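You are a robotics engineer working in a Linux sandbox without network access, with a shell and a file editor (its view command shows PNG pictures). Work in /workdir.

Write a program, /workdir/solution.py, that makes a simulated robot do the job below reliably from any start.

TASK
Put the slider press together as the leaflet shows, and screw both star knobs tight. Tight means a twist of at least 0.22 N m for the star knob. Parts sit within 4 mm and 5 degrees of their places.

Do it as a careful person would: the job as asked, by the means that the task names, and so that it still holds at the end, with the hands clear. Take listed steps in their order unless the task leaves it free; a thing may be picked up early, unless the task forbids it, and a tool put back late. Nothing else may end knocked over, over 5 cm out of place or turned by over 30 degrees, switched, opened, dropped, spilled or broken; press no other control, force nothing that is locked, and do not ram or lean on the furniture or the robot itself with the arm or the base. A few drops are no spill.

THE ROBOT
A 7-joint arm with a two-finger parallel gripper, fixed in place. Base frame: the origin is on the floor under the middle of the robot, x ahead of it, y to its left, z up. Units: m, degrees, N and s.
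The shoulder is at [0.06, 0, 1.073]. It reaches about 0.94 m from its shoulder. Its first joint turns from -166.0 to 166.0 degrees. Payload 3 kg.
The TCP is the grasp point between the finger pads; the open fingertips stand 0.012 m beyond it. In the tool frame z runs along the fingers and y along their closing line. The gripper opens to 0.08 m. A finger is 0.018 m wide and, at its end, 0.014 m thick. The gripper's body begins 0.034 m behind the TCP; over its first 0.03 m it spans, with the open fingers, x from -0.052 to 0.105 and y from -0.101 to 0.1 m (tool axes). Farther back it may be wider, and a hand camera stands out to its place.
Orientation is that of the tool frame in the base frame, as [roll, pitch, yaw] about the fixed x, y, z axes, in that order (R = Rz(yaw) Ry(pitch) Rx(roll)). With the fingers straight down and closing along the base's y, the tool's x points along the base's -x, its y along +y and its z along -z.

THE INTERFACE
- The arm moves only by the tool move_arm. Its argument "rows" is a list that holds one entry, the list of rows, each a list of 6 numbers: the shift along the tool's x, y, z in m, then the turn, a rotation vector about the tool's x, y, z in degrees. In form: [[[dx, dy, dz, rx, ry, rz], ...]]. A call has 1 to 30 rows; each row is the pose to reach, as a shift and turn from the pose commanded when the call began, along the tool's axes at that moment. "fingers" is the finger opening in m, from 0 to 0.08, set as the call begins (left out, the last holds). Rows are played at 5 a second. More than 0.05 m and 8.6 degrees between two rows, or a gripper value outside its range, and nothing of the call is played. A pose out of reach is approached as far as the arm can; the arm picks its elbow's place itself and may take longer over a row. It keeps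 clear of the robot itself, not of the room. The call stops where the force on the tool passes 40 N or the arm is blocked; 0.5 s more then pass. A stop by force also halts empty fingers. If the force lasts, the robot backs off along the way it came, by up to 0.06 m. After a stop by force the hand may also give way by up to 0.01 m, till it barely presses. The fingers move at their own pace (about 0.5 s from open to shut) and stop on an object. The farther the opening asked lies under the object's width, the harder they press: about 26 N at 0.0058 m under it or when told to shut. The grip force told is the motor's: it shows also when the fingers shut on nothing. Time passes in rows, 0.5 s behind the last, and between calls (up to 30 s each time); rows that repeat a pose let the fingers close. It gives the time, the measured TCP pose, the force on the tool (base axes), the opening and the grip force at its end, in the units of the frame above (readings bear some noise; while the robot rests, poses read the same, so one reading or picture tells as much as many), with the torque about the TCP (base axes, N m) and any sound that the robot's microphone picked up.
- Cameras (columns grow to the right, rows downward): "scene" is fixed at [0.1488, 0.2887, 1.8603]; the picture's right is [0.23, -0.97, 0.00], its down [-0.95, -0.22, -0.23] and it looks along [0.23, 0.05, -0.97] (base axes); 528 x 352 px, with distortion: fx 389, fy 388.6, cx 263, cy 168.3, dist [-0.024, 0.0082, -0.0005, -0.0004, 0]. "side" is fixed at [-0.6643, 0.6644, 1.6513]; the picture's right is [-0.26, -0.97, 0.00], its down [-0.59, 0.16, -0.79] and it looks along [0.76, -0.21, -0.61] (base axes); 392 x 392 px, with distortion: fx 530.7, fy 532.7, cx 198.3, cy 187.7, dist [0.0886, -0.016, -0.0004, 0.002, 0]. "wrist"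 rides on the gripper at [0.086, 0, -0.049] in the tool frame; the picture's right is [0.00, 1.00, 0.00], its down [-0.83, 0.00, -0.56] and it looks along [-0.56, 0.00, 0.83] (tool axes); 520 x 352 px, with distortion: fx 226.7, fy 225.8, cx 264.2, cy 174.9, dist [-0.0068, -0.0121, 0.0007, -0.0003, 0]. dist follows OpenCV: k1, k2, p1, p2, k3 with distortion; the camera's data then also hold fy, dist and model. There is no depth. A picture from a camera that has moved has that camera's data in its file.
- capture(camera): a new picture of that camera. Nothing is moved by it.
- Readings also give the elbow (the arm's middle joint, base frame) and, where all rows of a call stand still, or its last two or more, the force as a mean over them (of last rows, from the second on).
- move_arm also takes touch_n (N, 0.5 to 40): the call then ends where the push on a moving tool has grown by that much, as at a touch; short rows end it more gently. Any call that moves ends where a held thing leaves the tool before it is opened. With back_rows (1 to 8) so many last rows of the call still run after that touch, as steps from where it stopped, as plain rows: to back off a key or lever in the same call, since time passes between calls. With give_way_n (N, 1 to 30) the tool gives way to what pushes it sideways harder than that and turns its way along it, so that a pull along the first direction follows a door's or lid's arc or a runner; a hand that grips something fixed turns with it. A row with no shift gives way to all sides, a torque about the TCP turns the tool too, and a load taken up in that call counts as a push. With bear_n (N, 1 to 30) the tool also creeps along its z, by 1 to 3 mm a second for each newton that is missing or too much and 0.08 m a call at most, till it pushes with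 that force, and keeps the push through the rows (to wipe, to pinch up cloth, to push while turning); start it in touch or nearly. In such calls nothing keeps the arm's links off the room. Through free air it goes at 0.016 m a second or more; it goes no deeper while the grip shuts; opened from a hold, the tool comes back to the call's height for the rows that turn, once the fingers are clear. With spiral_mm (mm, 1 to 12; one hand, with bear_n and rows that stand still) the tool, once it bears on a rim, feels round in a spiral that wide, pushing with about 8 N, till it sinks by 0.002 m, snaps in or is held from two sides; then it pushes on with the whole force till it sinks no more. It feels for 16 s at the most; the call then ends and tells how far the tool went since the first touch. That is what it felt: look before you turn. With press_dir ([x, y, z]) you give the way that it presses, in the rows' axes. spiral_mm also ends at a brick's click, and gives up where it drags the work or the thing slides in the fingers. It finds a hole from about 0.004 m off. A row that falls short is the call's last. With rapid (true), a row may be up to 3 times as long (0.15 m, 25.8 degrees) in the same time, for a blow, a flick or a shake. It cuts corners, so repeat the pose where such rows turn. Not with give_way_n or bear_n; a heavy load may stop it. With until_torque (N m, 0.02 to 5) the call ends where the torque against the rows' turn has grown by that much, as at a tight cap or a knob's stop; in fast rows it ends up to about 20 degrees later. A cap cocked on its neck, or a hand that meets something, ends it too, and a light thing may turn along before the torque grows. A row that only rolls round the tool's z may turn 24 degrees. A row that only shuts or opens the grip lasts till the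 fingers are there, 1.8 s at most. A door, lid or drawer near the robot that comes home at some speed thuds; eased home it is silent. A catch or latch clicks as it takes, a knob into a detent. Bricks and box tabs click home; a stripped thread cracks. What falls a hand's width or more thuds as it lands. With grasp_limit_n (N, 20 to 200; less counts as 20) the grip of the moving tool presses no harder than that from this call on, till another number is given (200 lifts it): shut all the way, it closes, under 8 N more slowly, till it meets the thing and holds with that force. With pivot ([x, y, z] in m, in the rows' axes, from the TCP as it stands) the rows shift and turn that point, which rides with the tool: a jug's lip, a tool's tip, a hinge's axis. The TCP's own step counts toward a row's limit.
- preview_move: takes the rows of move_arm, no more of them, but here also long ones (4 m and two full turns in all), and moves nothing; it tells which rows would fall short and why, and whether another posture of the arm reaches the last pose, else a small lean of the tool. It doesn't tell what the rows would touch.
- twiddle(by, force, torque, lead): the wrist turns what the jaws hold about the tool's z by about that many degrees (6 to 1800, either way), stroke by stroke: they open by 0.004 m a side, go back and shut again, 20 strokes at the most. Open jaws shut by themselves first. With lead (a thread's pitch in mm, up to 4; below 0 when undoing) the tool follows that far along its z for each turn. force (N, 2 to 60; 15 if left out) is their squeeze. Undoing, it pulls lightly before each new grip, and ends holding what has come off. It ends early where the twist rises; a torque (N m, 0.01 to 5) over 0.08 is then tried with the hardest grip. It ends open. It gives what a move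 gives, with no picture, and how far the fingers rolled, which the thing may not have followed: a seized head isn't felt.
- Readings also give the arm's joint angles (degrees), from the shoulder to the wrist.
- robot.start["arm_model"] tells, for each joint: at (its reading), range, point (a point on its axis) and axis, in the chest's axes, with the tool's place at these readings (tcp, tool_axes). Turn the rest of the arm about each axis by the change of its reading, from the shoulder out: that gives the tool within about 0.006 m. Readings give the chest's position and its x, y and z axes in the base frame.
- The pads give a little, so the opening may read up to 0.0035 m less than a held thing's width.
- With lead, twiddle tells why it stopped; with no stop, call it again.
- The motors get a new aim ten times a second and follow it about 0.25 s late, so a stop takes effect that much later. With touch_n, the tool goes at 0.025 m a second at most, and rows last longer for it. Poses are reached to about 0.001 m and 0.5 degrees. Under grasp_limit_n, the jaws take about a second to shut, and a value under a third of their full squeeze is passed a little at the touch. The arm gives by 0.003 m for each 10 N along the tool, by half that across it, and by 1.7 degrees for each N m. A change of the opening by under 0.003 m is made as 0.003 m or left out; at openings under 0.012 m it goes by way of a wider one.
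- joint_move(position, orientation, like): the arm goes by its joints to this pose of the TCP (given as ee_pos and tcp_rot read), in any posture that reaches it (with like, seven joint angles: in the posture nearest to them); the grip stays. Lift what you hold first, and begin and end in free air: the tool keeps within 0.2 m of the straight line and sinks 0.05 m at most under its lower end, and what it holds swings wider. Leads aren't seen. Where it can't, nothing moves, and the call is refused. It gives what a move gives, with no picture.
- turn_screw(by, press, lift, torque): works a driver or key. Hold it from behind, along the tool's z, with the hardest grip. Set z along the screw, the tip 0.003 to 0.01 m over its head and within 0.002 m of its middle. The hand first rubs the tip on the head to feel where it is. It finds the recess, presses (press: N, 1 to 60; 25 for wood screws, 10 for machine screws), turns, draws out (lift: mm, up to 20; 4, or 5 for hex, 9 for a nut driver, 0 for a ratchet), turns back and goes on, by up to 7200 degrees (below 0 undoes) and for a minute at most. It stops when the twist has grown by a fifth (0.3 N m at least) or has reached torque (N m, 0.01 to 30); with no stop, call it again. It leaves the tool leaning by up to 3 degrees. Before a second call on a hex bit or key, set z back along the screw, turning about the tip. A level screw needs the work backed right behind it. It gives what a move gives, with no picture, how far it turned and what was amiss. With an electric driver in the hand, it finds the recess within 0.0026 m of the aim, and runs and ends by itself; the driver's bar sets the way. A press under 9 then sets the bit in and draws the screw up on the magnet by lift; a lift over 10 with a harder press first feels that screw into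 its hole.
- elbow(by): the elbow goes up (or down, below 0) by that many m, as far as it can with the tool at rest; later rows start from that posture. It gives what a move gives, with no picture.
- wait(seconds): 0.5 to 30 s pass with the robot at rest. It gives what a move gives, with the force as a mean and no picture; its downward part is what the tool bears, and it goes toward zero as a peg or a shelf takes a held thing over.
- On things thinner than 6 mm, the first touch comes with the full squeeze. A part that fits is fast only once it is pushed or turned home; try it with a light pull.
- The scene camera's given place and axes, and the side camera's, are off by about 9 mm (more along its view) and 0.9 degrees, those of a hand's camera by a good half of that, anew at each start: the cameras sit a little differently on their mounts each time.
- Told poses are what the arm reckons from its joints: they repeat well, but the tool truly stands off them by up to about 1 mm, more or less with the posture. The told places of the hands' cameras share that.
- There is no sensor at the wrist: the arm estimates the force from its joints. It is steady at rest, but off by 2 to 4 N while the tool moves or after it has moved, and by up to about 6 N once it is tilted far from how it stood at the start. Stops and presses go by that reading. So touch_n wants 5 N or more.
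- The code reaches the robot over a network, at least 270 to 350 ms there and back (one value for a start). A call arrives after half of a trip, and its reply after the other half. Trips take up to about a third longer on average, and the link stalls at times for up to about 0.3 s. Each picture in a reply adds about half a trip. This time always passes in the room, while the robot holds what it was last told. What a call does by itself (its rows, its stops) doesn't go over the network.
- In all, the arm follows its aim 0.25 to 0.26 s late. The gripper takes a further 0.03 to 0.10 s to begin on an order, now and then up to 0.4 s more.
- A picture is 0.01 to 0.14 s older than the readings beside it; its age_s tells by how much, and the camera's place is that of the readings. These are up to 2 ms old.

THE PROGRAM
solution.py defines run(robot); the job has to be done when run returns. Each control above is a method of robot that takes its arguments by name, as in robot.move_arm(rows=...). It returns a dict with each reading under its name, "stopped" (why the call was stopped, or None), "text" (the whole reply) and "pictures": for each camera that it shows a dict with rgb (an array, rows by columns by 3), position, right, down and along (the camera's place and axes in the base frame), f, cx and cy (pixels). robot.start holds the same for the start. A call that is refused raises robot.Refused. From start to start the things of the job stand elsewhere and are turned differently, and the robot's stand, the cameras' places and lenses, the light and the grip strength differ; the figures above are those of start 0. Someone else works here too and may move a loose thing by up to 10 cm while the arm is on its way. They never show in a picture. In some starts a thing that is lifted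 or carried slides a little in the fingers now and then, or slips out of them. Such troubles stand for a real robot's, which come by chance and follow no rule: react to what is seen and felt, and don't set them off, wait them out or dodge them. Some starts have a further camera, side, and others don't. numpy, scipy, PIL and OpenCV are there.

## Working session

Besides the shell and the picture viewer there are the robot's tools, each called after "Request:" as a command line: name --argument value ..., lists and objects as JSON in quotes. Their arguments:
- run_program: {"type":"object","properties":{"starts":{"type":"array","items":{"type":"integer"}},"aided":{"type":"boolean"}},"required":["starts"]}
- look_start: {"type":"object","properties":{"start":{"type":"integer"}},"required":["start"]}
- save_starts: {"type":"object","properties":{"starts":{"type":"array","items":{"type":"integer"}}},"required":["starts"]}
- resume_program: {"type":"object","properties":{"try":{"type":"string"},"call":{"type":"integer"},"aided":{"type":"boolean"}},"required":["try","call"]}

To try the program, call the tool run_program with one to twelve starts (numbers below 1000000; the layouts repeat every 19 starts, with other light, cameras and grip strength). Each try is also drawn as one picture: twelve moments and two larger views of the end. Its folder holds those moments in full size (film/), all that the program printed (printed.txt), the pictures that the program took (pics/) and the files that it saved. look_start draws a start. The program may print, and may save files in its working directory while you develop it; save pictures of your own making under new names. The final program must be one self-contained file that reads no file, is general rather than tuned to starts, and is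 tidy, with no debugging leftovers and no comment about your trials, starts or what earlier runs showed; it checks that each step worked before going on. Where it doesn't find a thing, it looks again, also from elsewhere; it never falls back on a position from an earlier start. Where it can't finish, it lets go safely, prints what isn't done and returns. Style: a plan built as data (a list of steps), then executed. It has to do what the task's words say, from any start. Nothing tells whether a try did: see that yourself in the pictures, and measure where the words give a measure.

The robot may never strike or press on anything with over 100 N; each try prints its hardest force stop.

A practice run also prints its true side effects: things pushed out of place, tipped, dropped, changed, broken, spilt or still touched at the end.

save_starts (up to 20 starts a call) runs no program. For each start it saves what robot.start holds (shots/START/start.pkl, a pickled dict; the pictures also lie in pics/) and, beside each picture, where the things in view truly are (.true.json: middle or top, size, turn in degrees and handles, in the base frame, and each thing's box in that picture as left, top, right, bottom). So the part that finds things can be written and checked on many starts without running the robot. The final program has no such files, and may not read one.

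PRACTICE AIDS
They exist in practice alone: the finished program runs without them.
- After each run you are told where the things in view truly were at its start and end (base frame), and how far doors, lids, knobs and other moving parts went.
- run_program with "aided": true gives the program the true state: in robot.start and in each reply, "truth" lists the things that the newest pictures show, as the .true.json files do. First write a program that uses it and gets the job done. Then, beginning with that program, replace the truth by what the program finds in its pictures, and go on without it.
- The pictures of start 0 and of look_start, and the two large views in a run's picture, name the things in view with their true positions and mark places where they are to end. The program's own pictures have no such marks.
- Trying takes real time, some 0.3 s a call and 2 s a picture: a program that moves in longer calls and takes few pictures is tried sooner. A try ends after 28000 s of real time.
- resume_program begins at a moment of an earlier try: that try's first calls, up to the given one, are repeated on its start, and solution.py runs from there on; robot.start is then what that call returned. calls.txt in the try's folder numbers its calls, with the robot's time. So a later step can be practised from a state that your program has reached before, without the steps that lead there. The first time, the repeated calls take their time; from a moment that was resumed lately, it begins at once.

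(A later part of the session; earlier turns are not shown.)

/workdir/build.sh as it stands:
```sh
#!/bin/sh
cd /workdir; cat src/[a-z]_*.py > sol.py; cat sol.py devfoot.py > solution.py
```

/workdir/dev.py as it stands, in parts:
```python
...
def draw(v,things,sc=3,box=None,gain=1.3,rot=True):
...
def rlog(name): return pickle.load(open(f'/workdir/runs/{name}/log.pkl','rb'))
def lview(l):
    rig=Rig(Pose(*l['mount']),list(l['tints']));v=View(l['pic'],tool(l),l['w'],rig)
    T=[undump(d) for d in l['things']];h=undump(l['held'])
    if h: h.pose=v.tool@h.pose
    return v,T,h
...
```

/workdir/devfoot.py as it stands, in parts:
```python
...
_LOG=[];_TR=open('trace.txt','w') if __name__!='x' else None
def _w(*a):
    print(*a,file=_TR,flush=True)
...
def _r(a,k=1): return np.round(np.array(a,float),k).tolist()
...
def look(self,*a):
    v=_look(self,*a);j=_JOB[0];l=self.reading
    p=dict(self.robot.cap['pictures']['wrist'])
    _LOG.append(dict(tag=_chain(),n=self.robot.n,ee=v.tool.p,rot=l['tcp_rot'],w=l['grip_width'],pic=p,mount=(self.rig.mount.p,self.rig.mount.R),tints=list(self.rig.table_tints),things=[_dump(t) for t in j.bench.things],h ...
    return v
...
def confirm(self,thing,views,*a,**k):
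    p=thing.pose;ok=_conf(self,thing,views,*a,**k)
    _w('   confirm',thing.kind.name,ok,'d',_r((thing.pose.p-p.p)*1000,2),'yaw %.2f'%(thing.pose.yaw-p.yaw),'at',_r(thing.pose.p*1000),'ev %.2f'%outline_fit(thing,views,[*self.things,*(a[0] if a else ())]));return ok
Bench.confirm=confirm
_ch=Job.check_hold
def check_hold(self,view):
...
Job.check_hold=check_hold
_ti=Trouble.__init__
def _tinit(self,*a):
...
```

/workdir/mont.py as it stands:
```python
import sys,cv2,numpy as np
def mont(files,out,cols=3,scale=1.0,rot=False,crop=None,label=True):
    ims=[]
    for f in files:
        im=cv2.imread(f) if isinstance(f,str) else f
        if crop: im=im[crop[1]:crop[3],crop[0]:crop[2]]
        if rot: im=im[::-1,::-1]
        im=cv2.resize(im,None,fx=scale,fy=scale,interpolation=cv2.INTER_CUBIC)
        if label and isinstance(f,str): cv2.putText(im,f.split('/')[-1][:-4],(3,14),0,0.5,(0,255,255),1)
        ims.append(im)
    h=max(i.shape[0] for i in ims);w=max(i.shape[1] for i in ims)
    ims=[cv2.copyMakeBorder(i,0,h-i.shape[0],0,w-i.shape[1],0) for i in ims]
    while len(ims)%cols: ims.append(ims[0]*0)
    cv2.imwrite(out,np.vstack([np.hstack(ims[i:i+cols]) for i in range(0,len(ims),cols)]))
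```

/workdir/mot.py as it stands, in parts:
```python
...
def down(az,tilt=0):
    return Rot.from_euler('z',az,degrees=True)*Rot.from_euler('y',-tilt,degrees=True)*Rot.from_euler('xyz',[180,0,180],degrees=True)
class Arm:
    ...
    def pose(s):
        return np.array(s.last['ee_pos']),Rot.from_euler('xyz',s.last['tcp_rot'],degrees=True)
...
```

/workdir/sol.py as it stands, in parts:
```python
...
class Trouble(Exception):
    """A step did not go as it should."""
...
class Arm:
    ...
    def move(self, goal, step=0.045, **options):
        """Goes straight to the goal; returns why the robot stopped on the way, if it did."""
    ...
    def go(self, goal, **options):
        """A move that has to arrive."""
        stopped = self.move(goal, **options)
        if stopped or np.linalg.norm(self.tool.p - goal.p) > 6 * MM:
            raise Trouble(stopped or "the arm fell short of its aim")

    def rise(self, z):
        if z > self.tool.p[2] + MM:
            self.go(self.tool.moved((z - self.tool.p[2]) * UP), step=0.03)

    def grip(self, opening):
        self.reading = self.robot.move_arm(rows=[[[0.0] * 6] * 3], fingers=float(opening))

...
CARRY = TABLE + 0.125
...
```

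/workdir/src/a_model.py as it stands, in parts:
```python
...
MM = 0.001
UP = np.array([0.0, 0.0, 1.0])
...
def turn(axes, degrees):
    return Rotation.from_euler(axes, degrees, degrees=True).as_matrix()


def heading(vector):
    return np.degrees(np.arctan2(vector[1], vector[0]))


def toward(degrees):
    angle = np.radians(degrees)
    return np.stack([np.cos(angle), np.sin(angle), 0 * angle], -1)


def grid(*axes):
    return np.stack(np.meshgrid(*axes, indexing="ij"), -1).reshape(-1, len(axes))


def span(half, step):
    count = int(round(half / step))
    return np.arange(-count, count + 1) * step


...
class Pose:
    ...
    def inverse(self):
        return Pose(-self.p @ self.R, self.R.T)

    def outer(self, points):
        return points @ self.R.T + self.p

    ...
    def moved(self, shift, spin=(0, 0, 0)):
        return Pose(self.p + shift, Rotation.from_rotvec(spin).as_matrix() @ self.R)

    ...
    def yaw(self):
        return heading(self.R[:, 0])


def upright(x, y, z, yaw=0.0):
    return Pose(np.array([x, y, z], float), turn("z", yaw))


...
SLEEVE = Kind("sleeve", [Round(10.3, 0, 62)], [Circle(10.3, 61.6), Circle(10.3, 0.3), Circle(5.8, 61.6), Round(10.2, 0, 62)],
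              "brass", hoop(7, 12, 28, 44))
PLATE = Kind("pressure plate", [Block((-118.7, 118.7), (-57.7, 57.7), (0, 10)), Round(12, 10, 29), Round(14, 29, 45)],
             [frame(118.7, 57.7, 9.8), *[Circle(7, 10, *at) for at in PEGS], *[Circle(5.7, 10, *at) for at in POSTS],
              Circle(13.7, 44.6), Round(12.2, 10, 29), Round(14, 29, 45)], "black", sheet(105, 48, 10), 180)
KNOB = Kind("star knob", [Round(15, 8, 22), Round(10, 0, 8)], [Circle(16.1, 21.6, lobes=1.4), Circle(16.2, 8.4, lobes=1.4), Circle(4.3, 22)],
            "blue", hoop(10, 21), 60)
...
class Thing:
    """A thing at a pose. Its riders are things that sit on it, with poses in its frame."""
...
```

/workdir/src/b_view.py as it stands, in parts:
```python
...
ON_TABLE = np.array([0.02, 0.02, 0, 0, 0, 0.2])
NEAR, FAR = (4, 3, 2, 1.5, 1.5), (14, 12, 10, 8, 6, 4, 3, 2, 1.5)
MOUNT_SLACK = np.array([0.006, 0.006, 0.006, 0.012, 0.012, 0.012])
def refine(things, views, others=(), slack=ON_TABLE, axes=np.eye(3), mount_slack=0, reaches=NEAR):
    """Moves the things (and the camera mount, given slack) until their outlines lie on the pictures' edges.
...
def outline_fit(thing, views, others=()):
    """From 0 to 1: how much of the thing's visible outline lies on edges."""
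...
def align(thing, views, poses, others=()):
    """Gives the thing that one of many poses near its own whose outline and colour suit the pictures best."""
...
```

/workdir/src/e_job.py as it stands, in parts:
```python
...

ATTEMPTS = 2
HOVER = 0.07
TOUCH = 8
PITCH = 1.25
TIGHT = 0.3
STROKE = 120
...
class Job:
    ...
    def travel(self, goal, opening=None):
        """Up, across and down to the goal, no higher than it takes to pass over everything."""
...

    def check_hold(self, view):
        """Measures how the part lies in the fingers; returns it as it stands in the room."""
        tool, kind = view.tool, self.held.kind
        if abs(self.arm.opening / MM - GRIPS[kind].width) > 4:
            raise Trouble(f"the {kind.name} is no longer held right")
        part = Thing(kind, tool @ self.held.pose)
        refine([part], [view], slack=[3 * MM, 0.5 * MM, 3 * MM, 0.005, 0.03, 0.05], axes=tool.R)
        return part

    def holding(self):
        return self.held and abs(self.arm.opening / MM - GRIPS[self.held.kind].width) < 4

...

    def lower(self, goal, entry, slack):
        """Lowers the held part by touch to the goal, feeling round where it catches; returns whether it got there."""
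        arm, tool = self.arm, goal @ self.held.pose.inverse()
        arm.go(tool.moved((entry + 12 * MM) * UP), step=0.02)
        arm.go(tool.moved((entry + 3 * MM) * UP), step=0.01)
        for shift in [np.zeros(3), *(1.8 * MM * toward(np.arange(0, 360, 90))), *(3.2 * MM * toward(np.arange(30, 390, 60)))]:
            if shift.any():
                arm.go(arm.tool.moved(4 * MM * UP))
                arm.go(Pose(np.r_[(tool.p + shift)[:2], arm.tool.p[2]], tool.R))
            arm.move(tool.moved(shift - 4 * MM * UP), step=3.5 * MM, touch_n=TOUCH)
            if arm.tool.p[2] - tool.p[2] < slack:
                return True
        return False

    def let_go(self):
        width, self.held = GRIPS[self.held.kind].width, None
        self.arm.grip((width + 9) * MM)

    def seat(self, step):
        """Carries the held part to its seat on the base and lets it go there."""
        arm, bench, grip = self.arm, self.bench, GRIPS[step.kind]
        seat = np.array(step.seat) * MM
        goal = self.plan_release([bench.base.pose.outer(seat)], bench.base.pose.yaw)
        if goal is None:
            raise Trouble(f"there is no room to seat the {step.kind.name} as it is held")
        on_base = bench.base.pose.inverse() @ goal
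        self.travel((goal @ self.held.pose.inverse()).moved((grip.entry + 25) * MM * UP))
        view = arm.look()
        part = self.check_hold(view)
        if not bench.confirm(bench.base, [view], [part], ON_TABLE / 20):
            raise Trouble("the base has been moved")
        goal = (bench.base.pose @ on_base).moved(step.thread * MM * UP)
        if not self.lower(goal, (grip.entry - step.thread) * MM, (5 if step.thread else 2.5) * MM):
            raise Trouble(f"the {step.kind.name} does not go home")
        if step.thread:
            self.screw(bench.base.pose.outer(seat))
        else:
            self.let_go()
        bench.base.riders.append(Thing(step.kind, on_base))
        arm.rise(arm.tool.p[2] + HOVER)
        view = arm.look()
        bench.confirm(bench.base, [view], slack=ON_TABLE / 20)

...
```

```bash
cd /workdir; sed -n '196,211p' runs/014_start9/trace.txt | cut -c1-235; grep -E "hold" runs/014_start9/trace.txt; python - <<'E'
from dev import *
L=rlog('014_start9');L18=rlog('014_start18')
sel=[l for l in L if 165<l['n']<175]
print(sel[-1]['truth'] and [t for t in sel[-1]['truth'] if 'punch' in t['name']][:1] if isinstance(sel[-1]['truth'],list) else sel[-1]['truth'])
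ims=[]
for l in sel+[l for l in L18 if l['tag'].startswith('seat')]:
    v,T,h=lview(l);ims.append(draw(v,T+([h] if h else []),2)[::1])
ims=ims[-4:]
im=np.vstack([np.hstack(ims[:2]),np.hstack(ims[2:])]);cv2.imwrite('v/a.png',cv2.resize(im,None,fx=.65,fy=.65,interpolation=cv2.INTER_AREA))
E
```

```text
#164 t280 fetch/travel/go/move move_arm {'rows': '7:[103.4, -97.6, -2.5, 1.0, 2.2, 52.7]', 'fingers': 0.038} -> [798.0, -19.5, 878.3] [179.7, 0.0, -160.1] F[0.2, -0.4, -0.6] T[-0.01, -0.09, -0.07] w38.0 g0 j[-2.0, 46.0, 0.0, 78.0, 0.0,
#165 t281 fetch/travel/go/move move_arm {'rows': '1:[-0.7, -0.2, 26.4, 0.3, 0.0, -0.1]'} -> [798.6, -19.1, 851.6] [-179.7, -0.1, -160.0] F[-0.1, 0.1, -0.1] T[-0.18, -0.14, 0.01] w38.0 g0 j[-1.0, 49.0, -0.0, 77.0, -0.0, 54.0, -21.0]  
#166 fetch/look/look capture
   confirm punch True d [-0.13, 0.18, 0.0] yaw -0.17 at [797.4, -18.8, 740.0] ev 0.57
#167 t284 fetch/go/move move_arm {'rows': '3:[-0.0, 0.2, 34.7, -0.3, -0.1, 0.0]', 'touch_n': 12} -> [798.2, -19.5, 816.6] [180.0, 0.2, -160.0] F[0.7, 1.3, 0.5] T[-0.14, 0.02, 0.02] w38.0 g0 j[-2.0, 52.0, 0.0, 77.0, 0.0, 51.0, -22.0]  
#168 t286 fetch/go/move move_arm {'rows': '7:[-0.4, 0.2, 34.7, 0.0, 0.2, 0.0]', 'touch_n': 12} -> [798.6, -19.1, 782.2] [179.9, 0.2, -160.0] F[-0.5, 0.2, -0.4] T[-0.12, -0.18, -0.03] w38.0 g0 j[-2.0, 56.0, 0.0, 76.0, 0.0, 48.0, -22.0] 
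#169 t288 fetch/grip move_arm {'rows': '3:[0.0, 0.0, 0.0, 0.0, 0.0, 0.0]', 'fingers': 0.0} -> [798.6, -18.8, 782.7] [-179.8, -0.1, -160.0] F[-0.9, 0.0, 0.1] T[0.0, -0.15, -0.03] w23.1 g36 j[-1.0, 56.0, 0.0, 75.0, -0.0, 49.0, -21.0]  
#170 t290 seat/travel/rise/go/move move_arm {'rows': '5:[0.2, -0.4, -125.0, 0.0, 0.0, -0.0]'} -> [798.7, -19.2, 907.2] [-180.0, -0.3, -160.0] F[1.6, 0.4, -1.9] T[-0.21, 0.06, -0.1] w23.1 g35 j[-2.0, 44.0, 0.0, 76.0, -0.0, 60.0, -21.0] 
#171 t293 seat/travel/go/move move_arm {'rows': '13:[51.7, 567.7, -0.2, 0.3, -0.3, -41.6]'} -> [556.7, 496.7, 907.6] [-179.6, 0.2, -118.4] F[0.6, 0.3, -2.4] T[-0.12, 0.01, -0.02] w23.1 g35 j[32.0, 38.0, 16.0, 90.0, -12.0, 54.0, -10.0] 
#172 t294 seat/travel/go/move move_arm {'rows': '2:[0.6, 0.9, 43.9, -0.2, 0.3, -0.0]'} -> [555.5, 496.8, 863.7] [-179.7, -0.2, -118.4] F[0.1, -0.2, -0.1] T[0.0, -0.09, 0.07] w23.1 g35 j[33.0, 42.0, 15.0, 90.0, -13.0, 50.0, -9.0]  
#173 seat/look/look capture
   hold punch was [0.0, 0.0, 42.8] d [-1.5, 0.3, 1.2] rot [0.1, -0.4, 0.1] ev 0.45
   confirm base True d [-0.06, 0.39, 0.0] yaw -0.24 at [577.6, 440.0, 740.0] ev 0.64
#174 t296 seat/lower/go/move move_arm {'rows': '1:[-0.7, -0.4, 12.9, -0.1, -0.1, 0.2]'} -> [556.6, 497.3, 850.7] [-179.7, -0.2, -118.4] F[0.8, 0.1, -1.7] T[-0.06, -0.02, -0.1] w23.1 g35 j[33.0, 43.0, 14.0, 89.0, -14.0, 49.0, -9.0]  
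#175 t297 seat/lower/go/move move_arm {'rows': '1:[0.3, 0.3, 8.9, -0.1, -0.1, 0.2]'} -> [556.5, 497.3, 841.7] [179.8, -0.2, -118.9] F[1.0, -0.5, 0.0] T[-0.07, -0.06, -0.02] w23.1 g35 j[33.0, 44.0, 14.0, 89.0, -13.0, 49.0, -9.0]  
#176 t300 seat/lower/move move_arm {'rows': '10:[0.1, 0.1, 32.9, 0.4, -0.1, -0.3]', 'touch_n': 8} -> [556.4, 497.5, 819.9] [-179.8, -0.1, -118.8] F[-0.3, 0.4, 0.4] T[-0.02, -0.12, 0.07] w23.1 g35 j[34.0, 46.0, 14.0, 89.0, -14.0, 47.0, 
   hold floor disc was [0.0, 0.0, 14.6] d [-0.5, 0.3, -0.4] rot [-0.1, -1.4, -0.2] ev 0.58
   hold floor disc was [-0.1, 0.0, 15.1] d [-0.3, 0.3, 0.3] rot [-0.0, -1.4, -0.1] ev 0.57
   hold floor disc was [0.0, 0.0, 14.1] d [-0.8, 0.2, 0.1] rot [-0.1, -1.6, -0.2] ev 0.56
   hold floor disc was [-0.5, 0.0, 13.9] d [-0.2, 0.1, -0.3] rot [-0.0, -1.5, -0.1] ev 0.57
   hold ring was [-0.4, 0.0, 34.7] d [-0.1, -0.1, -0.7] rot [0.2, -0.6, 0.1] ev 0.85
   hold ring was [-0.5, 0.0, 35.3] d [-0.1, 0.3, -0.5] rot [0.2, -0.3, 0.1] ev 0.78
   hold ring was [-0.0, 0.0, 35.1] d [0.9, 0.3, -0.8] rot [0.2, -0.3, -0.1] ev 0.82
   hold ring was [4.9, 0.0, 35.1] d [1.5, 1.1, -0.9] rot [-0.1, 1.4, 2.5] ev 0.81
   hold punch was [0.0, 0.0, 42.8] d [-1.5, 0.3, 1.2] rot [0.1, -0.4, 0.1] ev 0.45
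   hold punch was [0.0, 0.0, 42.8] d [-1.5, -0.3, 1.6] rot [-0.1, -0.6, -0.1] ev 0.42
[{'name': 'patty punch', 'centre': [0.486, 0.658, 0.778], 'size': [0.052, 0.052, 0.069], 'yaw': -45.0, 'tilt': 0, 'foot_top_z': [0.744, 0.813]}]
```

View /workdir/v/a.png

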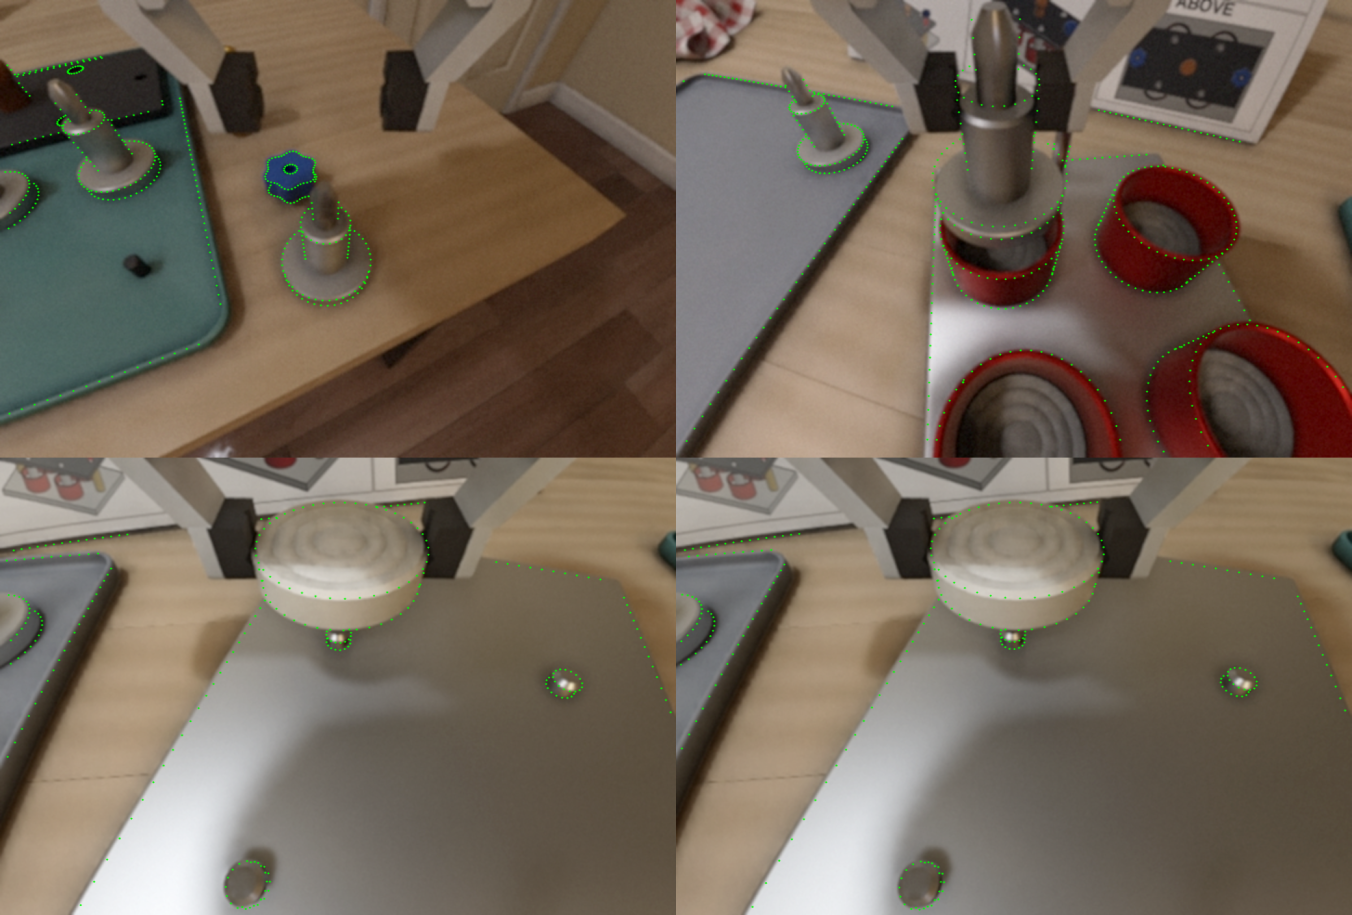

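```bash
cd /workdir; python - <<'E'
s=open('src/b_view.py').read()
s+='''

def settle_in_hand(part, view):
    """Fits a held part, which may have slid between the pads and swung about their closing line."""
    tool, slid = view.tool, Thing(part.kind, part.pose)
    shifts = grid(span(10, 1), [0], np.arange(-8, 22)) * MM @ tool.R.T
    swung = [tool @ Pose(R=turn("y", angle)) @ tool.inverse() @ part.pose for angle in span(24, 3)]
    align(slid, [view], [Pose(pose.p + shift, pose.R) for pose in swung for shift in shifts])
    for guess in (part, slid):
        refine([guess], [view], slack=IN_HAND, axes=tool.R)
    if outline_fit(slid, [view]) > outline_fit(part, [view]) + 0.05:
        part.pose = slid.pose
'''
s=s.replace('''NEAR, FAR =''','''IN_HAND = np.array([0.003, 0.0005, 0.003, 0.005, 0.05, 0.05])
NEAR, FAR =''')
open('src/b_view.py','w').write(s)

s=open('src/a_model.py').read()
s=s.replace('''        return heading(self.R[:, 0])
''','''        return heading(self.R[:, 0])

    @property
    def lean(self):
        return np.degrees(np.arccos(np.clip(self.R[2, 2], -1, 1)))
''')
open('src/a_model.py','w').write(s)

s=open('src/e_job.py').read()
a=s.index('    def check_hold(');b=s.index('    def holding(')
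s=s[:a]+'''    def check_hold(self):
        """Looks how the part lies in the fingers; returns the view and the part as it stands in the room."""
        view, kind = self.arm.look(), self.held.kind
        if not self.holding():
            raise Trouble(f"the {kind.name} is no longer held right")
        believed = view.tool @ self.held.pose
        part = Thing(kind, believed)
        settle_in_hand(part, view)
        change = believed.inverse() @ part.pose
        if kind is PLATE or np.linalg.norm(change.p) > 2.2 * MM or change.lean > 3:
            self.held.pose = view.tool.inverse() @ part.pose
        return view, Thing(kind, view.tool @ self.held.pose)

'''+s[b:]
a=s.index('    def lower(');b=s.index('    def let_go(')
s=s[:a]+'''    def tool_at(self, goal, height=0.0):
        """The tool pose that puts the held part this far over the goal."""
        return (goal @ self.held.pose.inverse()).moved(height * UP)

    def lower(self, on_base, entry, slack):
        """Lowers the held part by touch to its pose on the base, feeling round where it catches."""
        arm, bench = self.arm, self.bench
        for shift in SEARCH:
            arm.go(self.tool_at(bench.base.pose @ on_base, entry + 18 * MM), step=0.02)
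            view, part = self.check_hold()
            refine([bench.base], [view], [part, *bench.loose], ON_TABLE / 30)
            goal = (bench.base.pose @ on_base).moved(shift)
            arm.go(self.tool_at(goal, entry + 12 * MM), step=0.01)
            arm.go(self.tool_at(goal, entry + 3 * MM), step=0.01)
            arm.move(self.tool_at(goal, -4 * MM), step=3.5 * MM, touch_n=TOUCH)
            error = goal.inverse() @ self.check_hold()[1].pose
            if abs(error.p[2]) < slack and np.linalg.norm(error.p[:2]) < 4 * MM and error.lean < 5:
                return
            arm.rise(self.tool_at(goal, entry + 12 * MM).p[2])
        raise Trouble(f"the {self.held.kind.name} does not go home")

'''+s[b:]
a=s.index('        self.travel((goal @ self.held.pose.inverse())');b=s.index('        if step.thread:\n')
s=s[:a]+'''        self.travel(self.tool_at(goal, max(grip.entry * MM + 0.025, CARRY - goal.p[2])))
        view, part = self.check_hold()
        if not bench.confirm(bench.base, [view], [part], ON_TABLE / 20):
            raise Trouble("the base has been moved")
        self.lower(on_base.moved(step.thread * MM * UP), (grip.entry - step.thread) * MM, (5 if step.thread else 2.5) * MM)
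'''+s[b:]
s=s.replace('''TOUCH = 8
''','''TOUCH = 8
SEARCH = np.vstack([np.zeros((2, 3)), 1.8 * toward(np.arange(0, 360, 90)), 3.2 * toward(np.arange(30, 390, 60))]) * MM
''')
open('src/e_job.py','w').write(s)

s=open('devfoot.py').read()
a=s.index('_ch=Job.check_hold');b=s.index('_ti=Trouble')
s=s[:a]+'''_sh=settle_in_hand
def settle_in_hand(part,view):
    h=view.tool.inverse()@part.pose;_sh(part,view);n=view.tool.inverse()@part.pose
    T=[t for t in (_LOG[-1]['truth'] or []) if t['name'].split()[-1]==part.kind.name.split()[-1]];tr=''
    if T:
        t=min(T,key=lambda t:np.linalg.norm(t['centre']-view.tool.p));mid=part.pose.outer(np.array([0,0,max(b.high if np.ndim(b.high)==0 else b.high[2] for b in part.kind.bodies)/2]))
        tr='truth-est %s tilt %s/%.1f'%(_r((t['centre']-mid)@view.tool.R*1000),t['tilt'],part.pose.lean)
    d=n.p-h.p;r=Rotation.from_matrix(n.R@h.R.T).as_rotvec(degrees=True)
    _w('   hold',part.kind.name,'was',_r(h.p*1000),'d',_r(d*1000),'rot',_r(r),'ev %.2f'%outline_fit(part,[view]),tr,'SLID' if np.linalg.norm(d)>.0022 or np.linalg.norm(r)>3 else '')
'''+s[b:]
open('devfoot.py','w').write(s)
E
./build.sh; python - <<'E'
from dev import *
import time
for name in ('014_start9','014_start0','014_start3','014_start18'):
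  for l in rlog(name):
    if l['held'] and l['tag'].startswith('seat'):
        v,T,h=lview(l);p0=v.tool.inverse()@h.pose;t=time.time();settle_in_hand(h,v);n=v.tool.inverse()@h.pose
        d=(n.p-p0.p)*1000;r=Rotation.from_matrix(n.R@p0.R.T).as_rotvec(degrees=True)
        if np.linalg.norm(d)>1.4 or abs(r).max()>1.8 or h.kind in(SLEEVE,PLATE,KNOB): print(name,l['n'],h.kind.name,d,r,'%.2f'%outline_fit(h,[v]),'%.1fs'%(time.time()-t))
E
grep -n -B12 "hold ring was .4.9" runs/014_start9/trace.txt | cut -c1-240
```

```text
014_start9 155 ring [ 1.54  1.11 -0.89] [-0.14  1.39  2.56] 0.81 0.2s
014_start9 173 punch [1.97 0.17 4.29] [ 0.19  1.58 -0.46] 0.62 0.2s
014_start9 222 punch [-2.5  -0.27  9.31] [-0.08 -3.14 -0.38] 0.66 0.2s
014_start0 243 sleeve [0.26 0.23 0.77] [ 0.06  2.37 -0.23] 0.72 0.2s
014_start0 258 sleeve [ 0.9  -0.33 -1.6 ] [ 0.15 -0.38  0.11] 0.75 0.2s
014_start0 273 pressure plate [-0.16  0.3  -0.9 ] [-0.1  -0.28  0.08] 0.72 0.4s
014_start0 288 star knob [ 1.18  0.34 -2.1 ] [ 0.11 -0.35 -0.33] 0.76 0.2s
014_start0 341 star knob [ 1.09  0.1  -1.27] [ 0.11 -0.83  0.46] 0.71 0.2s
014_start3 200 punch [-0.35  0.84 -1.13] [ 0.14 -1.11  0.3 ] 0.67 0.2s
014_start3 263 sleeve [-1.63  0.97  1.16] [ 0.13  1.17 -0.23] 0.77 0.2s
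014_start3 278 sleeve [ 1.04  0.48 -0.29] [ 0.2  -0.59  0.2 ] 0.69 0.2s
014_start3 293 pressure plate [-0.21  0.38 -0.85] [-0.08 -0.31 -0.15] 0.62 0.4s
014_start3 308 star knob [ 0.18  0.25 -1.62] [ 0.16 -0.69  0.33] 0.79 0.2s
014_start3 361 star knob [ 1.25  0.07 -0.98] [ 0.07 -1.38  0.77] 0.73 0.2s
173-#145 t247 fetch/travel/rise/go/move move_arm {'rows': '1:[-0.2, 0.0, -19.0, 0.0, 0.0, -0.0]'} -> [521.5, 415.0, 877.8] [179.8, 0.5, -114.4] F[1.2, -0.1, -1.1] T[0.0, 0.04, -0.14] w68.1 g0 j[30.0, 27.0, 13.0, 112.0, -8.0, 41.0, -18.0]  
174-#146 t249 fetch/travel/go/move move_arm {'rows': '8:[-236.6, 209.8, 2.7, -1.6, -7.3, -24.4]', 'fingers': 0.073} -> [428.5, 716.8, 877.6] [-179.8, 7.6, -90.0] F[1.5, -1.2, 1.3] T[0.04, 0.04, 0.09] w73.1 g0 j[52.0, 60.0, 19.0, 57.0, -15.0
175-#147 t250 fetch/travel/go/move move_arm {'rows': '1:[3.5, 0.4, 28.7, -0.2, -0.4, 0.0]'} -> [427.8, 718.0, 848.4] [179.8, 8.2, -90.0] F[0.4, 1.8, 0.2] T[-0.3, -0.08, 0.05] w73.1 g0 j[52.0, 63.0, 19.0, 57.0, -15.0, 55.0, -23.0]  
176-#148 fetch/look/look capture
177-   confirm ring True d [-0.85, 0.53, 0.0] yaw -0.01 at [426.1, 717.9, 744.0] ev 0.83
178-#149 t253 fetch/go/move move_arm {'rows': '3:[5.3, 0.3, 34.2, 0.2, 0.2, 0.0]', 'touch_n': 12} -> [427.5, 717.3, 813.5] [179.9, 8.2, -90.0] F[0.5, 1.4, 0.3] T[-0.25, -0.02, 0.14] w73.1 g0 j[52.0, 66.0, 18.0, 56.0, -15.0, 53.0, -23.0]  
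179-#150 t255 fetch/go/move move_arm {'rows': '7:[4.7, 0.1, 34.4, 0.1, 0.2, 0.0]', 'touch_n': 12} -> [426.7, 717.6, 779.1] [-179.7, 8.0, -89.9] F[1.5, 0.2, 1.7] T[-0.13, 0.03, 0.18] w73.1 g0 j[53.0, 70.0, 17.0, 53.0, -16.0, 51.0, -23.0]  
180-#151 t256 fetch/grip move_arm {'rows': '3:[0.0, 0.0, 0.0, 0.0, 0.0, 0.0]', 'fingers': 0.0} -> [426.7, 717.6, 779.2] [-179.7, 8.0, -89.9] F[1.3, 0.5, 1.7] T[-0.13, 0.03, 0.19] w59.0 g35 j[53.0, 70.0, 17.0, 53.0, -16.0, 51.0, -23.0]  
181-#152 t258 seat/travel/rise/go/move move_arm {'rows': '5:[-16.8, -0.6, -119.8, -0.0, 0.0, 0.0]'} -> [427.3, 717.5, 899.6] [-179.7, 7.9, -89.9] F[1.0, 0.4, -2.0] T[-0.05, -0.14, 0.06] w59.0 g35 j[52.0, 58.0, 19.0, 58.0, -14.0, 59.0, -22.0
182-#153 t262 seat/travel/go/move move_arm {'rows': '12:[332.7, -173.5, -45.9, -13.1, -0.6, -93.8]'} -> [601.0, 382.0, 900.6] [-179.9, 8.1, 4.9] F[0.0, -1.1, -1.3] T[0.11, -0.17, 0.0] w59.0 g35 j[4.0, 41.0, 38.0, 93.0, -22.0, 62.0, -138.0] 
183-#154 t263 seat/travel/go/move move_arm {'rows': '3:[10.0, 0.3, 69.7, 0.2, 0.1, 0.0]'} -> [600.8, 383.0, 830.7] [-179.5, 7.8, 4.8] F[1.3, 0.4, -0.7] T[-0.11, 0.03, -0.06] w59.0 g35 j[6.0, 47.0, 34.0, 93.0, -25.0, 55.0, -136.0]  
184-#155 seat/look/look capture
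185:   hold ring was [4.9, 0.0, 35.1] d [1.5, 1.1, -0.9] rot [-0.1, 1.4, 2.5] ev 0.81
```

```bash
cd /workdir; sed -i 's/^ATTEMPTS = 2/ATTEMPTS = 3/' src/e_job.py; ./build.sh
```

```text
(no output)
```

Request:
run_program --starts '[1,2,4,5,6,7,9,18]' --aided true

```text
start 1: the program ran to its end; ended at 233 s after 127 calls; force stops 0; side effects: sp disc0 is still touched; picture: runs/015_start1/film.png
truly, at the start (base frame, m): press base middle [0.391, 0.46, 0.793], turned 92.0 degrees; floor disc middle [0.018, 0.665, 0.75], turned -50.0 degrees; mould ring middle [0.039, 0.788, 0.759], turned 114.0 degrees; patty punch middle [0.309, 0.694, 0.778], turned -45.0 degrees; floor disc middle [0.178, 0.577, 0.75], turned -49.0 degrees; mould ring middle [0.237, 0.622, 0.763], turned -45.0 degrees; patty punch middle [0.538, 0.295, 0.778], turned -45.0 degrees; floor disc middle [0.178, 0.68, 0.75], turned -45.0 degrees; mould ring middle [0.192, 0.819, 0.763], turned 4.0 degrees; patty punch middle [0.597, 0.236, 0.778], turned -45.0 degrees; floor disc middle [0.082, 0.587, 0.75], turned -123.0 degrees; mould ring middle [0.25, 0.752, 0.763], turned -45.0 degrees; patty punch middle [0.641, 0.027, 0.774], turned 59.0 degrees; pressure plate middle [0.677, 0.316, 0.767], turned -45.0 degrees; spacer sleeve middle [0.633, 0.177, 0.775], turned -50.0 degrees; spacer sleeve middle [0.7, 0.175, 0.775], turned -50.0 degrees
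truly, at the end (base frame, m): press base middle [0.398, 0.461, 0.793], turned 89.0 degrees; floor disc middle [0.357, 0.507, 1.023], turned -23.0 degrees; mould ring middle [0.039, 0.788, 0.759], turned 114.0 degrees; patty punch middle [0.425, 0.748, 0.785], turned -11.0 degrees; floor disc middle [0.354, 0.419, 0.764], turned -49.0 degrees; mould ring middle [0.403, 0.693, 0.773], turned -78.0 degrees; patty punch middle [0.538, 0.295, 0.778], turned -45.0 degrees; floor disc middle [0.44, 0.416, 0.764], turned -56.0 degrees; mould ring middle [0.301, 0.799, 0.767], turned 72.0 degrees; patty punch middle [0.597, 0.236, 0.778], turned -45.0 degrees; floor disc middle [0.442, 0.504, 0.764], turned -94.0 degrees; mould ring middle [0.362, 0.772, 0.768], turned -5.0 degrees; patty punch middle [0.641, 0.027, 0.774], turned 59.0 degrees; pressure plate middle [0.677, 0.316, 0.767], turned -45.0 degrees; spacer sleeve middle [0.633, 0.177, 0.775], turned -50.0 degrees; spacer sleeve middle [0.7, 0.175, 0.775], turned -50.0 degrees
floor disc: the floor disc is no longer held right
floor disc: the arm fell short of its aim
floor disc: the arm fell short of its aim
not done: giving up

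start 2: the program ran to its end; ended at 252 s after 130 calls; force stops 0; side effects: none; picture: runs/015_start2/film.png
truly, at the start (base frame, m): press base middle [0.389, 0.363, 0.793], turned -113.0 degrees; floor disc middle [0.031, 0.577, 0.75], turned 164.0 degrees; mould ring middle [0.148, 0.461, 0.763], turned 1.0 degrees; patty punch middle [0.309, 0.623, 0.778], turned -45.0 degrees; floor disc middle [0.163, 0.584, 0.75], turned 137.0 degrees; mould ring middle [0.237, 0.551, 0.763], turned -45.0 degrees; patty punch middle [0.538, 0.224, 0.778], turned -45.0 degrees; floor disc middle [-0.037, 0.629, 0.746], turned 133.0 degrees; mould ring middle [0.192, 0.74, 0.763], turned -45.0 degrees; patty punch middle [0.643, 0.114, 0.778], turned 139.0 degrees; floor disc middle [0.112, 0.689, 0.75], turned -112.0 degrees; mould ring middle [0.25, 0.682, 0.763], turned -45.0 degrees; patty punch middle [0.651, -0.037, 0.774], turned 161.0 degrees; pressure plate middle [0.677, 0.245, 0.767], turned -45.0 degrees; spacer sleeve middle [0.494, 0.085, 0.775], turned 109.0 degrees; spacer sleeve middle [0.712, 0.022, 0.771], turned -145.0 degrees
truly, at the end (base frame, m): press base middle [0.389, 0.363, 0.793], turned -113.0 degrees; floor disc middle [0.031, 0.577, 0.75], turned 164.0 degrees; mould ring middle [0.148, 0.461, 0.763], turned 1.0 degrees; patty punch middle [0.309, 0.623, 0.778], turned -45.0 degrees; floor disc middle [0.446, 0.387, 0.764], turned 87.0 degrees; mould ring middle [0.237, 0.551, 0.763], turned -45.0 degrees; patty punch middle [0.538, 0.224, 0.778], turned -45.0 degrees; floor disc middle [0.366, 0.42, 0.764], turned 98.0 degrees; mould ring middle [0.192, 0.74, 0.763], turned -45.0 degrees; patty punch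 middle [0.643, 0.114, 0.778], turned 139.0 degrees; floor disc middle [0.333, 0.339, 0.764], turned 169.0 degrees; mould ring middle [0.25, 0.682, 0.763], turned -45.0 degrees; patty punch middle [0.651, -0.037, 0.774], turned 161.0 degrees; pressure plate middle [0.677, 0.245, 0.767], turned -45.0 degrees; spacer sleeve middle [0.494, 0.085, 0.775], turned 109.0 degrees; spacer sleeve middle [0.712, 0.022, 0.771], turned -145.0 degrees
floor disc: the fingers did not close on the floor disc
floor disc: no floor disc can be reached
floor disc: no floor disc can be reached
floor disc: no floor disc can be reached
not done: giving up

start 4: the program ran to its end; ended at 1110 s after 465 calls; force stops 0; side effects: none; picture: runs/015_start4/film.png
truly, at the start (base frame, m): press base middle [0.519, 0.457, 0.793], turned -144.0 degrees; floor disc middle [0.153, 0.631, 0.75], turned -45.0 degrees; mould ring middle [0.226, 0.704, 0.763], turned -45.0 degrees; patty punch middle [0.415, 0.658, 0.778], turned -45.0 degrees; floor disc middle [0.271, 0.514, 0.75], turned -45.0 degrees; mould ring middle [0.343, 0.586, 0.763], turned -45.0 degrees; patty punch middle [0.644, 0.26, 0.778], turned -45.0 degrees; floor disc middle [0.286, 0.767, 0.75], turned 65.0 degrees; mould ring middle [0.073, 0.671, 0.759], turned 81.0 degrees; patty punch middle [0.703, 0.201, 0.778], turned -45.0 degrees; floor disc middle [0.231, 0.598, 0.75], turned 16.0 degrees; mould ring middle [0.21, 0.814, 0.759], turned 67.0 degrees; patty punch middle [0.771, 0.016, 0.774], turned -147.0 degrees; pressure plate middle [0.783, 0.281, 0.767], turned -45.0 degrees; spacer sleeve middle [0.845, 0.101, 0.771], turned 74.0 degrees; spacer sleeve middle [0.724, -0.023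, 0.771], turned 167.0 degrees
truly, at the end (base frame, m): press base middle [0.516, 0.457, 0.793], turned -146.0 degrees; floor disc middle [0.455, 0.468, 0.764], turned -110.0 degrees; mould ring middle [0.576, 0.447, 0.777], turned -74.0 degrees; patty punch middle [0.577, 0.448, 0.804], turned -66.0 degrees; floor disc middle [0.577, 0.447, 0.764], turned -82.0 degrees; mould ring middle [0.456, 0.468, 0.777], turned -90.0 degrees; patty punch middle [0.505, 0.398, 0.804], turned -38.0 degrees; floor disc middle [0.505, 0.397, 0.764], turned 5.0 degrees; mould ring middle [0.528, 0.518, 0.777], turned -9.0 degrees; patty punch middle [0.457, 0.468, 0.804], turned -5.0 degrees; floor disc middle [0.528, 0.518, 0.764], turned -32.0 degrees; mould ring middle [0.505, 0.397, 0.777], turned 129.0 degrees; patty punch middle [0.529, 0.518, 0.804], turned -122.0 degrees; pressure plate middle [0.516, 0.458, 0.843], turned 35.0 degrees; spacer sleeve middle [0.43, 0.399, 0.789], turned 116.0 degrees; spacer sleeve middle [0.601, 0.516, 0.789], turned -144.0 degrees
floor disc: stopped in row 4: the held thing left the tool; the commanded pose is now the measured one

start 5: the program ran to its end; ended at 1100 s after 466 calls; force stops 1, the hardest at 40 N; side effects: none; picture: runs/015_start5/film.png
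truly, at the start (base frame, m): press base middle [0.443, 0.394, 0.793], turned -43.0 degrees; floor disc middle [0.042, 0.63, 0.746], turned -71.0 degrees; mould ring middle [0.127, 0.724, 0.759], turned 1.0 degrees; patty punch middle [0.38, 0.623, 0.778], turned -45.0 degrees; floor disc middle [0.185, 0.525, 0.75], turned -87.0 degrees; mould ring middle [0.308, 0.551, 0.763], turned -45.0 degrees; patty punch middle [0.595, 0.225, 0.778], turned -46.0 degrees; floor disc middle [0.249, 0.61, 0.75], turned -45.0 degrees; mould ring middle [0.262, 0.74, 0.763], turned -45.0 degrees; patty punch middle [0.815, 0.063, 0.774], turned -40.0 degrees; floor disc middle [0.148, 0.601, 0.75], turned -143.0 degrees; mould ring middle [0.303, 0.664, 0.763], turned -120.0 degrees; patty punch middle [0.656, 0.168, 0.778], turned -139.0 degrees; pressure plate middle [0.734, 0.244, 0.767], turned -46.0 degrees; spacer sleeve middle [0.732, -0.025, 0.771], turned 10.0 degrees; spacer sleeve middle [0.546, 0.172, 0.775], turned -30.0 degrees
truly, at the end (base frame, m): press base middle [0.443, 0.395, 0.793], turned -43.0 degrees; floor disc middle [0.382, 0.394, 0.764], turned -118.0 degrees; mould ring middle [0.446, 0.334, 0.777], turned -60.0 degrees; patty punch middle [0.506, 0.396, 0.804], turned -68.0 degrees; floor disc middle [0.441, 0.456, 0.764], turned -135.0 degrees; mould ring middle [0.506, 0.396, 0.777], turned -69.0 degrees; patty punch middle [0.382, 0.393, 0.804], turned -11.0 degrees; floor disc middle [0.446, 0.334, 0.764], turned -99.0 degrees; mould ring middle [0.442, 0.456, 0.777], turned 16.0 degrees; patty punch middle [0.446, 0.333, 0.804], turned -21.0 degrees; floor disc middle [0.505, 0.396, 0.764], turned -179.0 degrees; mould ring middle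 [0.382, 0.394, 0.777], turned -134.0 degrees; patty punch middle [0.442, 0.456, 0.804], turned -104.0 degrees; pressure plate middle [0.444, 0.395, 0.843], turned -43.0 degrees; spacer sleeve middle [0.368, 0.466, 0.789], turned 57.0 degrees; spacer sleeve middle [0.519, 0.323, 0.789], turned -17.0 degrees

start 6: the program ran to its end; ended at 505 s after 292 calls; force stops 0; side effects: none; picture: runs/015_start6/film.png
truly, at the start (base frame, m): press base middle [0.52, 0.43, 0.793], turned -115.0 degrees; floor disc middle [0.123, 0.64, 0.75], turned -45.0 degrees; mould ring middle [0.168, 0.708, 0.763], turned -154.0 degrees; patty punch middle [0.385, 0.668, 0.778], turned -45.0 degrees; floor disc middle [0.241, 0.523, 0.75], turned -45.0 degrees; mould ring middle [0.313, 0.596, 0.763], turned -45.0 degrees; patty punch middle [0.644, 0.26, 0.778], turned -45.0 degrees; floor disc middle [0.254, 0.654, 0.75], turned -45.0 degrees; mould ring middle [0.267, 0.785, 0.763], turned -45.0 degrees; patty punch middle [0.571, 0.186, 0.778], turned 26.0 degrees; floor disc middle [0.182, 0.582, 0.75], turned -45.0 degrees; mould ring middle [0.326, 0.727, 0.763], turned -45.0 degrees; patty punch middle [0.762, 0.142, 0.778], turned -45.0 degrees; pressure plate middle [0.783, 0.281, 0.767], turned -45.0 degrees; spacer sleeve middle [0.743, -0.009, 0.771], turned -54.0 degrees; spacer sleeve middle [0.699, 0.029, 0.775], turned -56.0 degrees
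truly, at the end (base frame, m): press base middle [0.52, 0.43, 0.793], turned -115.0 degrees; floor disc middle [0.54, 0.373, 0.764], turned -80.0 degrees; mould ring middle [0.578, 0.451, 0.777], turned -162.0 degrees; patty punch middle [0.463, 0.409, 0.804], turned -58.0 degrees; floor disc middle [0.463, 0.408, 0.764], turned -76.0 degrees; mould ring middle [0.463, 0.409, 0.777], turned -73.0 degrees; patty punch middle [0.578, 0.452, 0.804], turned -19.0 degrees; floor disc middle [0.577, 0.451, 0.764], turned -71.0 degrees; mould ring middle [0.54, 0.374, 0.777], turned 36.0 degrees; patty punch middle [0.495, 0.34, 0.773], turned 62.0 degrees; floor disc middle [0.5, 0.489, 0.764], turned -74.0 degrees; mould ring middle [0.5, 0.488, 0.777], turned -88.0 degrees; patty punch middle [0.5, 0.488, 0.804], turned -6.0 degrees; pressure plate middle [0.783, 0.281, 0.767], turned -45.0 degrees; spacer sleeve middle [0.743, -0.009, 0.771], turned -54.0 degrees; spacer sleeve middle [0.699, 0.029, 0.775], turned -56.0 degrees
punch: stopped in row 5: the held thing left the tool; the commanded pose is now the measured one
punch: no punch can be reached
punch: no punch can be reached
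punch: no punch can be reached
not done: giving up

start 7: the program ran to its end; ended at 1149 s after 511 calls; force stops 0; side effects: none; picture: runs/015_start7/film.png
truly, at the start (base frame, m): press base middle [0.378, 0.441, 0.793], turned 7.0 degrees; floor disc middle [0.095, 0.611, 0.75], turned -21.0 degrees; mould ring middle [0.181, 0.687, 0.763], turned 8.0 degrees; patty punch middle [0.309, 0.694, 0.778], turned -45.0 degrees; floor disc middle [0.139, 0.534, 0.75], turned -97.0 degrees; mould ring middle [0.237, 0.622, 0.763], turned -45.0 degrees; patty punch middle [0.538, 0.295, 0.778], turned -45.0 degrees; floor disc middle [-0.037, 0.703, 0.746], turned 88.0 degrees; mould ring middle [0.192, 0.811, 0.763], turned -45.0 degrees; patty punch middle [0.597, 0.236, 0.778], turned -45.0 degrees; floor disc middle [0.027, 0.768, 0.746], turned 138.0 degrees; mould ring middle [0.25, 0.752, 0.763], turned -45.0 degrees; patty punch middle [0.588, 0.078, 0.778], turned -128.0 degrees; pressure plate middle [0.677, 0.316, 0.767], turned -45.0 degrees; spacer sleeve middle [0.501, 0.222, 0.775], turned 173.0 degrees; spacer sleeve middle [0.665, 0.093, 0.771], turned 61.0 degrees
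truly, at the end (base frame, m): press base middle [0.373, 0.44, 0.793], turned 8.0 degrees; floor disc middle [0.324, 0.477, 0.764], turned -46.0 degrees; mould ring middle [0.413, 0.489, 0.777], turned 22.0 degrees; patty punch middle [0.412, 0.489, 0.804], turned -28.0 degrees; floor disc middle [0.336, 0.392, 0.764], turned -53.0 degrees; mould ring middle [0.325, 0.477, 0.777], turned -133.0 degrees; patty punch middle [0.325, 0.476, 0.804], turned -50.0 degrees; floor disc middle [0.412, 0.488, 0.764], turned 68.0 degrees; mould ring middle [0.337, 0.391, 0.777], turned -3.0 degrees; patty punch middle [0.337, 0.391, 0.804], turned 17.0 degrees; floor disc middle [0.423, 0.404, 0.764], turned 90.0 degrees; mould ring middle [0.424, 0.404, 0.777], turned -89.0 degrees; patty punch middle [0.424, 0.404, 0.804], turned -95.0 degrees; pressure plate middle [0.373, 0.44, 0.843], turned 8.0 degrees; spacer sleeve middle [0.27, 0.426, 0.789], turned -168.0 degrees; spacer sleeve middle [0.475, 0.454, 0.789], turned 88.0 degrees
floor disc: something has been moved

start 9: the program ran to its end; ended at 1140 s after 598 calls; force stops 0; side effects: none; picture: runs/015_start9/film.png
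truly, at the start (base frame, m): press base middle [0.578, 0.439, 0.793], turned 67.0 degrees; floor disc middle [0.224, 0.631, 0.75], turned -45.0 degrees; mould ring middle [0.186, 0.722, 0.759], turned -160.0 degrees; patty punch middle [0.486, 0.658, 0.778], turned -45.0 degrees; floor disc middle [0.342, 0.514, 0.75], turned -45.0 degrees; mould ring middle [0.414, 0.586, 0.763], turned -45.0 degrees; patty punch middle [0.798, -0.019, 0.774], turned -33.0 degrees; floor disc middle [0.355, 0.645, 0.75], turned -45.0 degrees; mould ring middle [0.315, 0.735, 0.763], turned 23.0 degrees; patty punch middle [0.761, 0.206, 0.778], turned -48.0 degrees; floor disc middle [0.283, 0.573, 0.75], turned -45.0 degrees; mould ring middle [0.427, 0.717, 0.763], turned -45.0 degrees; patty punch middle [0.817, 0.145, 0.778], turned -48.0 degrees; pressure plate middle [0.845, 0.282, 0.767], turned -48.0 degrees; spacer sleeve middle [0.894, 0.09, 0.771], turned 15.0 degrees; spacer sleeve middle [0.651, 0.161, 0.775], turned 31.0 degrees
truly, at the end (base frame, m): press base middle [0.578, 0.44, 0.793], turned 67.0 degrees; floor disc middle [0.6, 0.384, 0.764], turned -79.0 degrees; mould ring middle [0.521, 0.416, 0.777], turned 160.0 degrees; patty punch middle [0.636, 0.463, 0.804], turned -69.0 degrees; floor disc middle [0.521, 0.416, 0.764], turned -88.0 degrees; mould ring middle [0.636, 0.463, 0.777], turned -25.0 degrees; patty punch middle [0.556, 0.498, 0.804], turned 9.0 degrees; mould ring middle [0.556, 0.498, 0.777], turned -22.0 degrees; patty punch middle [0.6, 0.382, 0.804], turned -19.0 degrees; floor disc middle [0.555, 0.498, 0.764], turned -72.0 degrees; mould ring middle [0.6, 0.383, 0.777], turned 48.0 degrees; patty punch middle [0.521, 0.417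, 0.804], turned 14.0 degrees; pressure plate middle [0.578, 0.44, 0.843], turned -114.0 degrees; spacer sleeve middle [0.537, 0.344, 0.789], turned 36.0 degrees; spacer sleeve middle [0.619, 0.536, 0.789], turned 47.0 degrees; star knob middle [0.931, 0.134, 0.751], turned 165.0 degrees
ring: the fingers did not close on the ring
punch: stopped in row 5: the held thing left the tool; the commanded pose is now the measured one
punch: the punch does not go home
star knob: no star knob can be reached
star knob: the arm fell short of its aim
star knob: the arm fell short of its aim
not done: giving up

start 18: the program ran to its end; ended at 1176 s after 525 calls; force stops 0; side effects: none; picture: runs/015_start18/film.png
truly, at the start (base frame, m): press base middle [0.532, 0.354, 0.793], turned -155.0 degrees; floor disc middle [0.268, 0.6, 0.75], turned -156.0 degrees; mould ring middle [0.126, 0.589, 0.759], turned 138.0 degrees; patty punch middle [0.45, 0.552, 0.778], turned -45.0 degrees; floor disc middle [0.28, 0.389, 0.75], turned -72.0 degrees; mould ring middle [0.378, 0.48, 0.763], turned -45.0 degrees; patty punch middle [0.925, 0.021, 0.774], turned -74.0 degrees; floor disc middle [0.32, 0.539, 0.75], turned -45.0 degrees; mould ring middle [0.222, 0.684, 0.759], turned -19.0 degrees; patty punch middle [0.718, 0.085, 0.778], turned 82.0 degrees; floor disc middle [0.223, 0.476, 0.75], turned -15.0 degrees; mould ring middle [0.383, 0.642, 0.763], turned -15.0 degrees; patty punch middle [0.761, 0.004, 0.778], turned -9.0 degrees; pressure plate middle [0.818, 0.175, 0.767], turned -45.0 degrees; spacer sleeve middle [0.677, 0.15, 0.775], turned -45.0 degrees; spacer sleeve middle [0.766, -0.108, 0.771], turned -150.0 degrees
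truly, at the end (base frame, m): press base middle [0.53, 0.353, 0.793], turned -155.0 degrees; floor disc middle [0.587, 0.333, 0.764], turned 161.0 degrees; mould ring middle [0.587, 0.333, 0.777], turned 96.0 degrees; patty punch middle [0.552, 0.411, 0.804], turned -91.0 degrees; floor disc middle [0.508, 0.296, 0.764], turned -79.0 degrees; mould ring middle [0.508, 0.295, 0.777], turned 33.0 degrees; patty punch middle [0.508, 0.295, 0.804], turned -34.0 degrees; floor disc middle [0.552, 0.411, 0.764], turned -98.0 degrees; mould ring middle [0.472, 0.375, 0.777], turned -98.0 degrees; patty punch middle [0.472, 0.375, 0.804], turned 147.0 degrees; floor disc middle [0.473, 0.374, 0.764], turned -72.0 degrees; mould ring middle [0.551, 0.411, 0.777], turned -61.0 degrees; patty punch middle [0.588, 0.334, 0.804], turned 57.0 degrees; pressure plate middle [0.53, 0.353, 0.843], turned 25.0 degrees; spacer sleeve middle [0.436, 0.309, 0.789], turned -12.0 degrees; spacer sleeve middle [0.624, 0.398, 0.789], turned -108.0 degrees
ring: something has been moved
```

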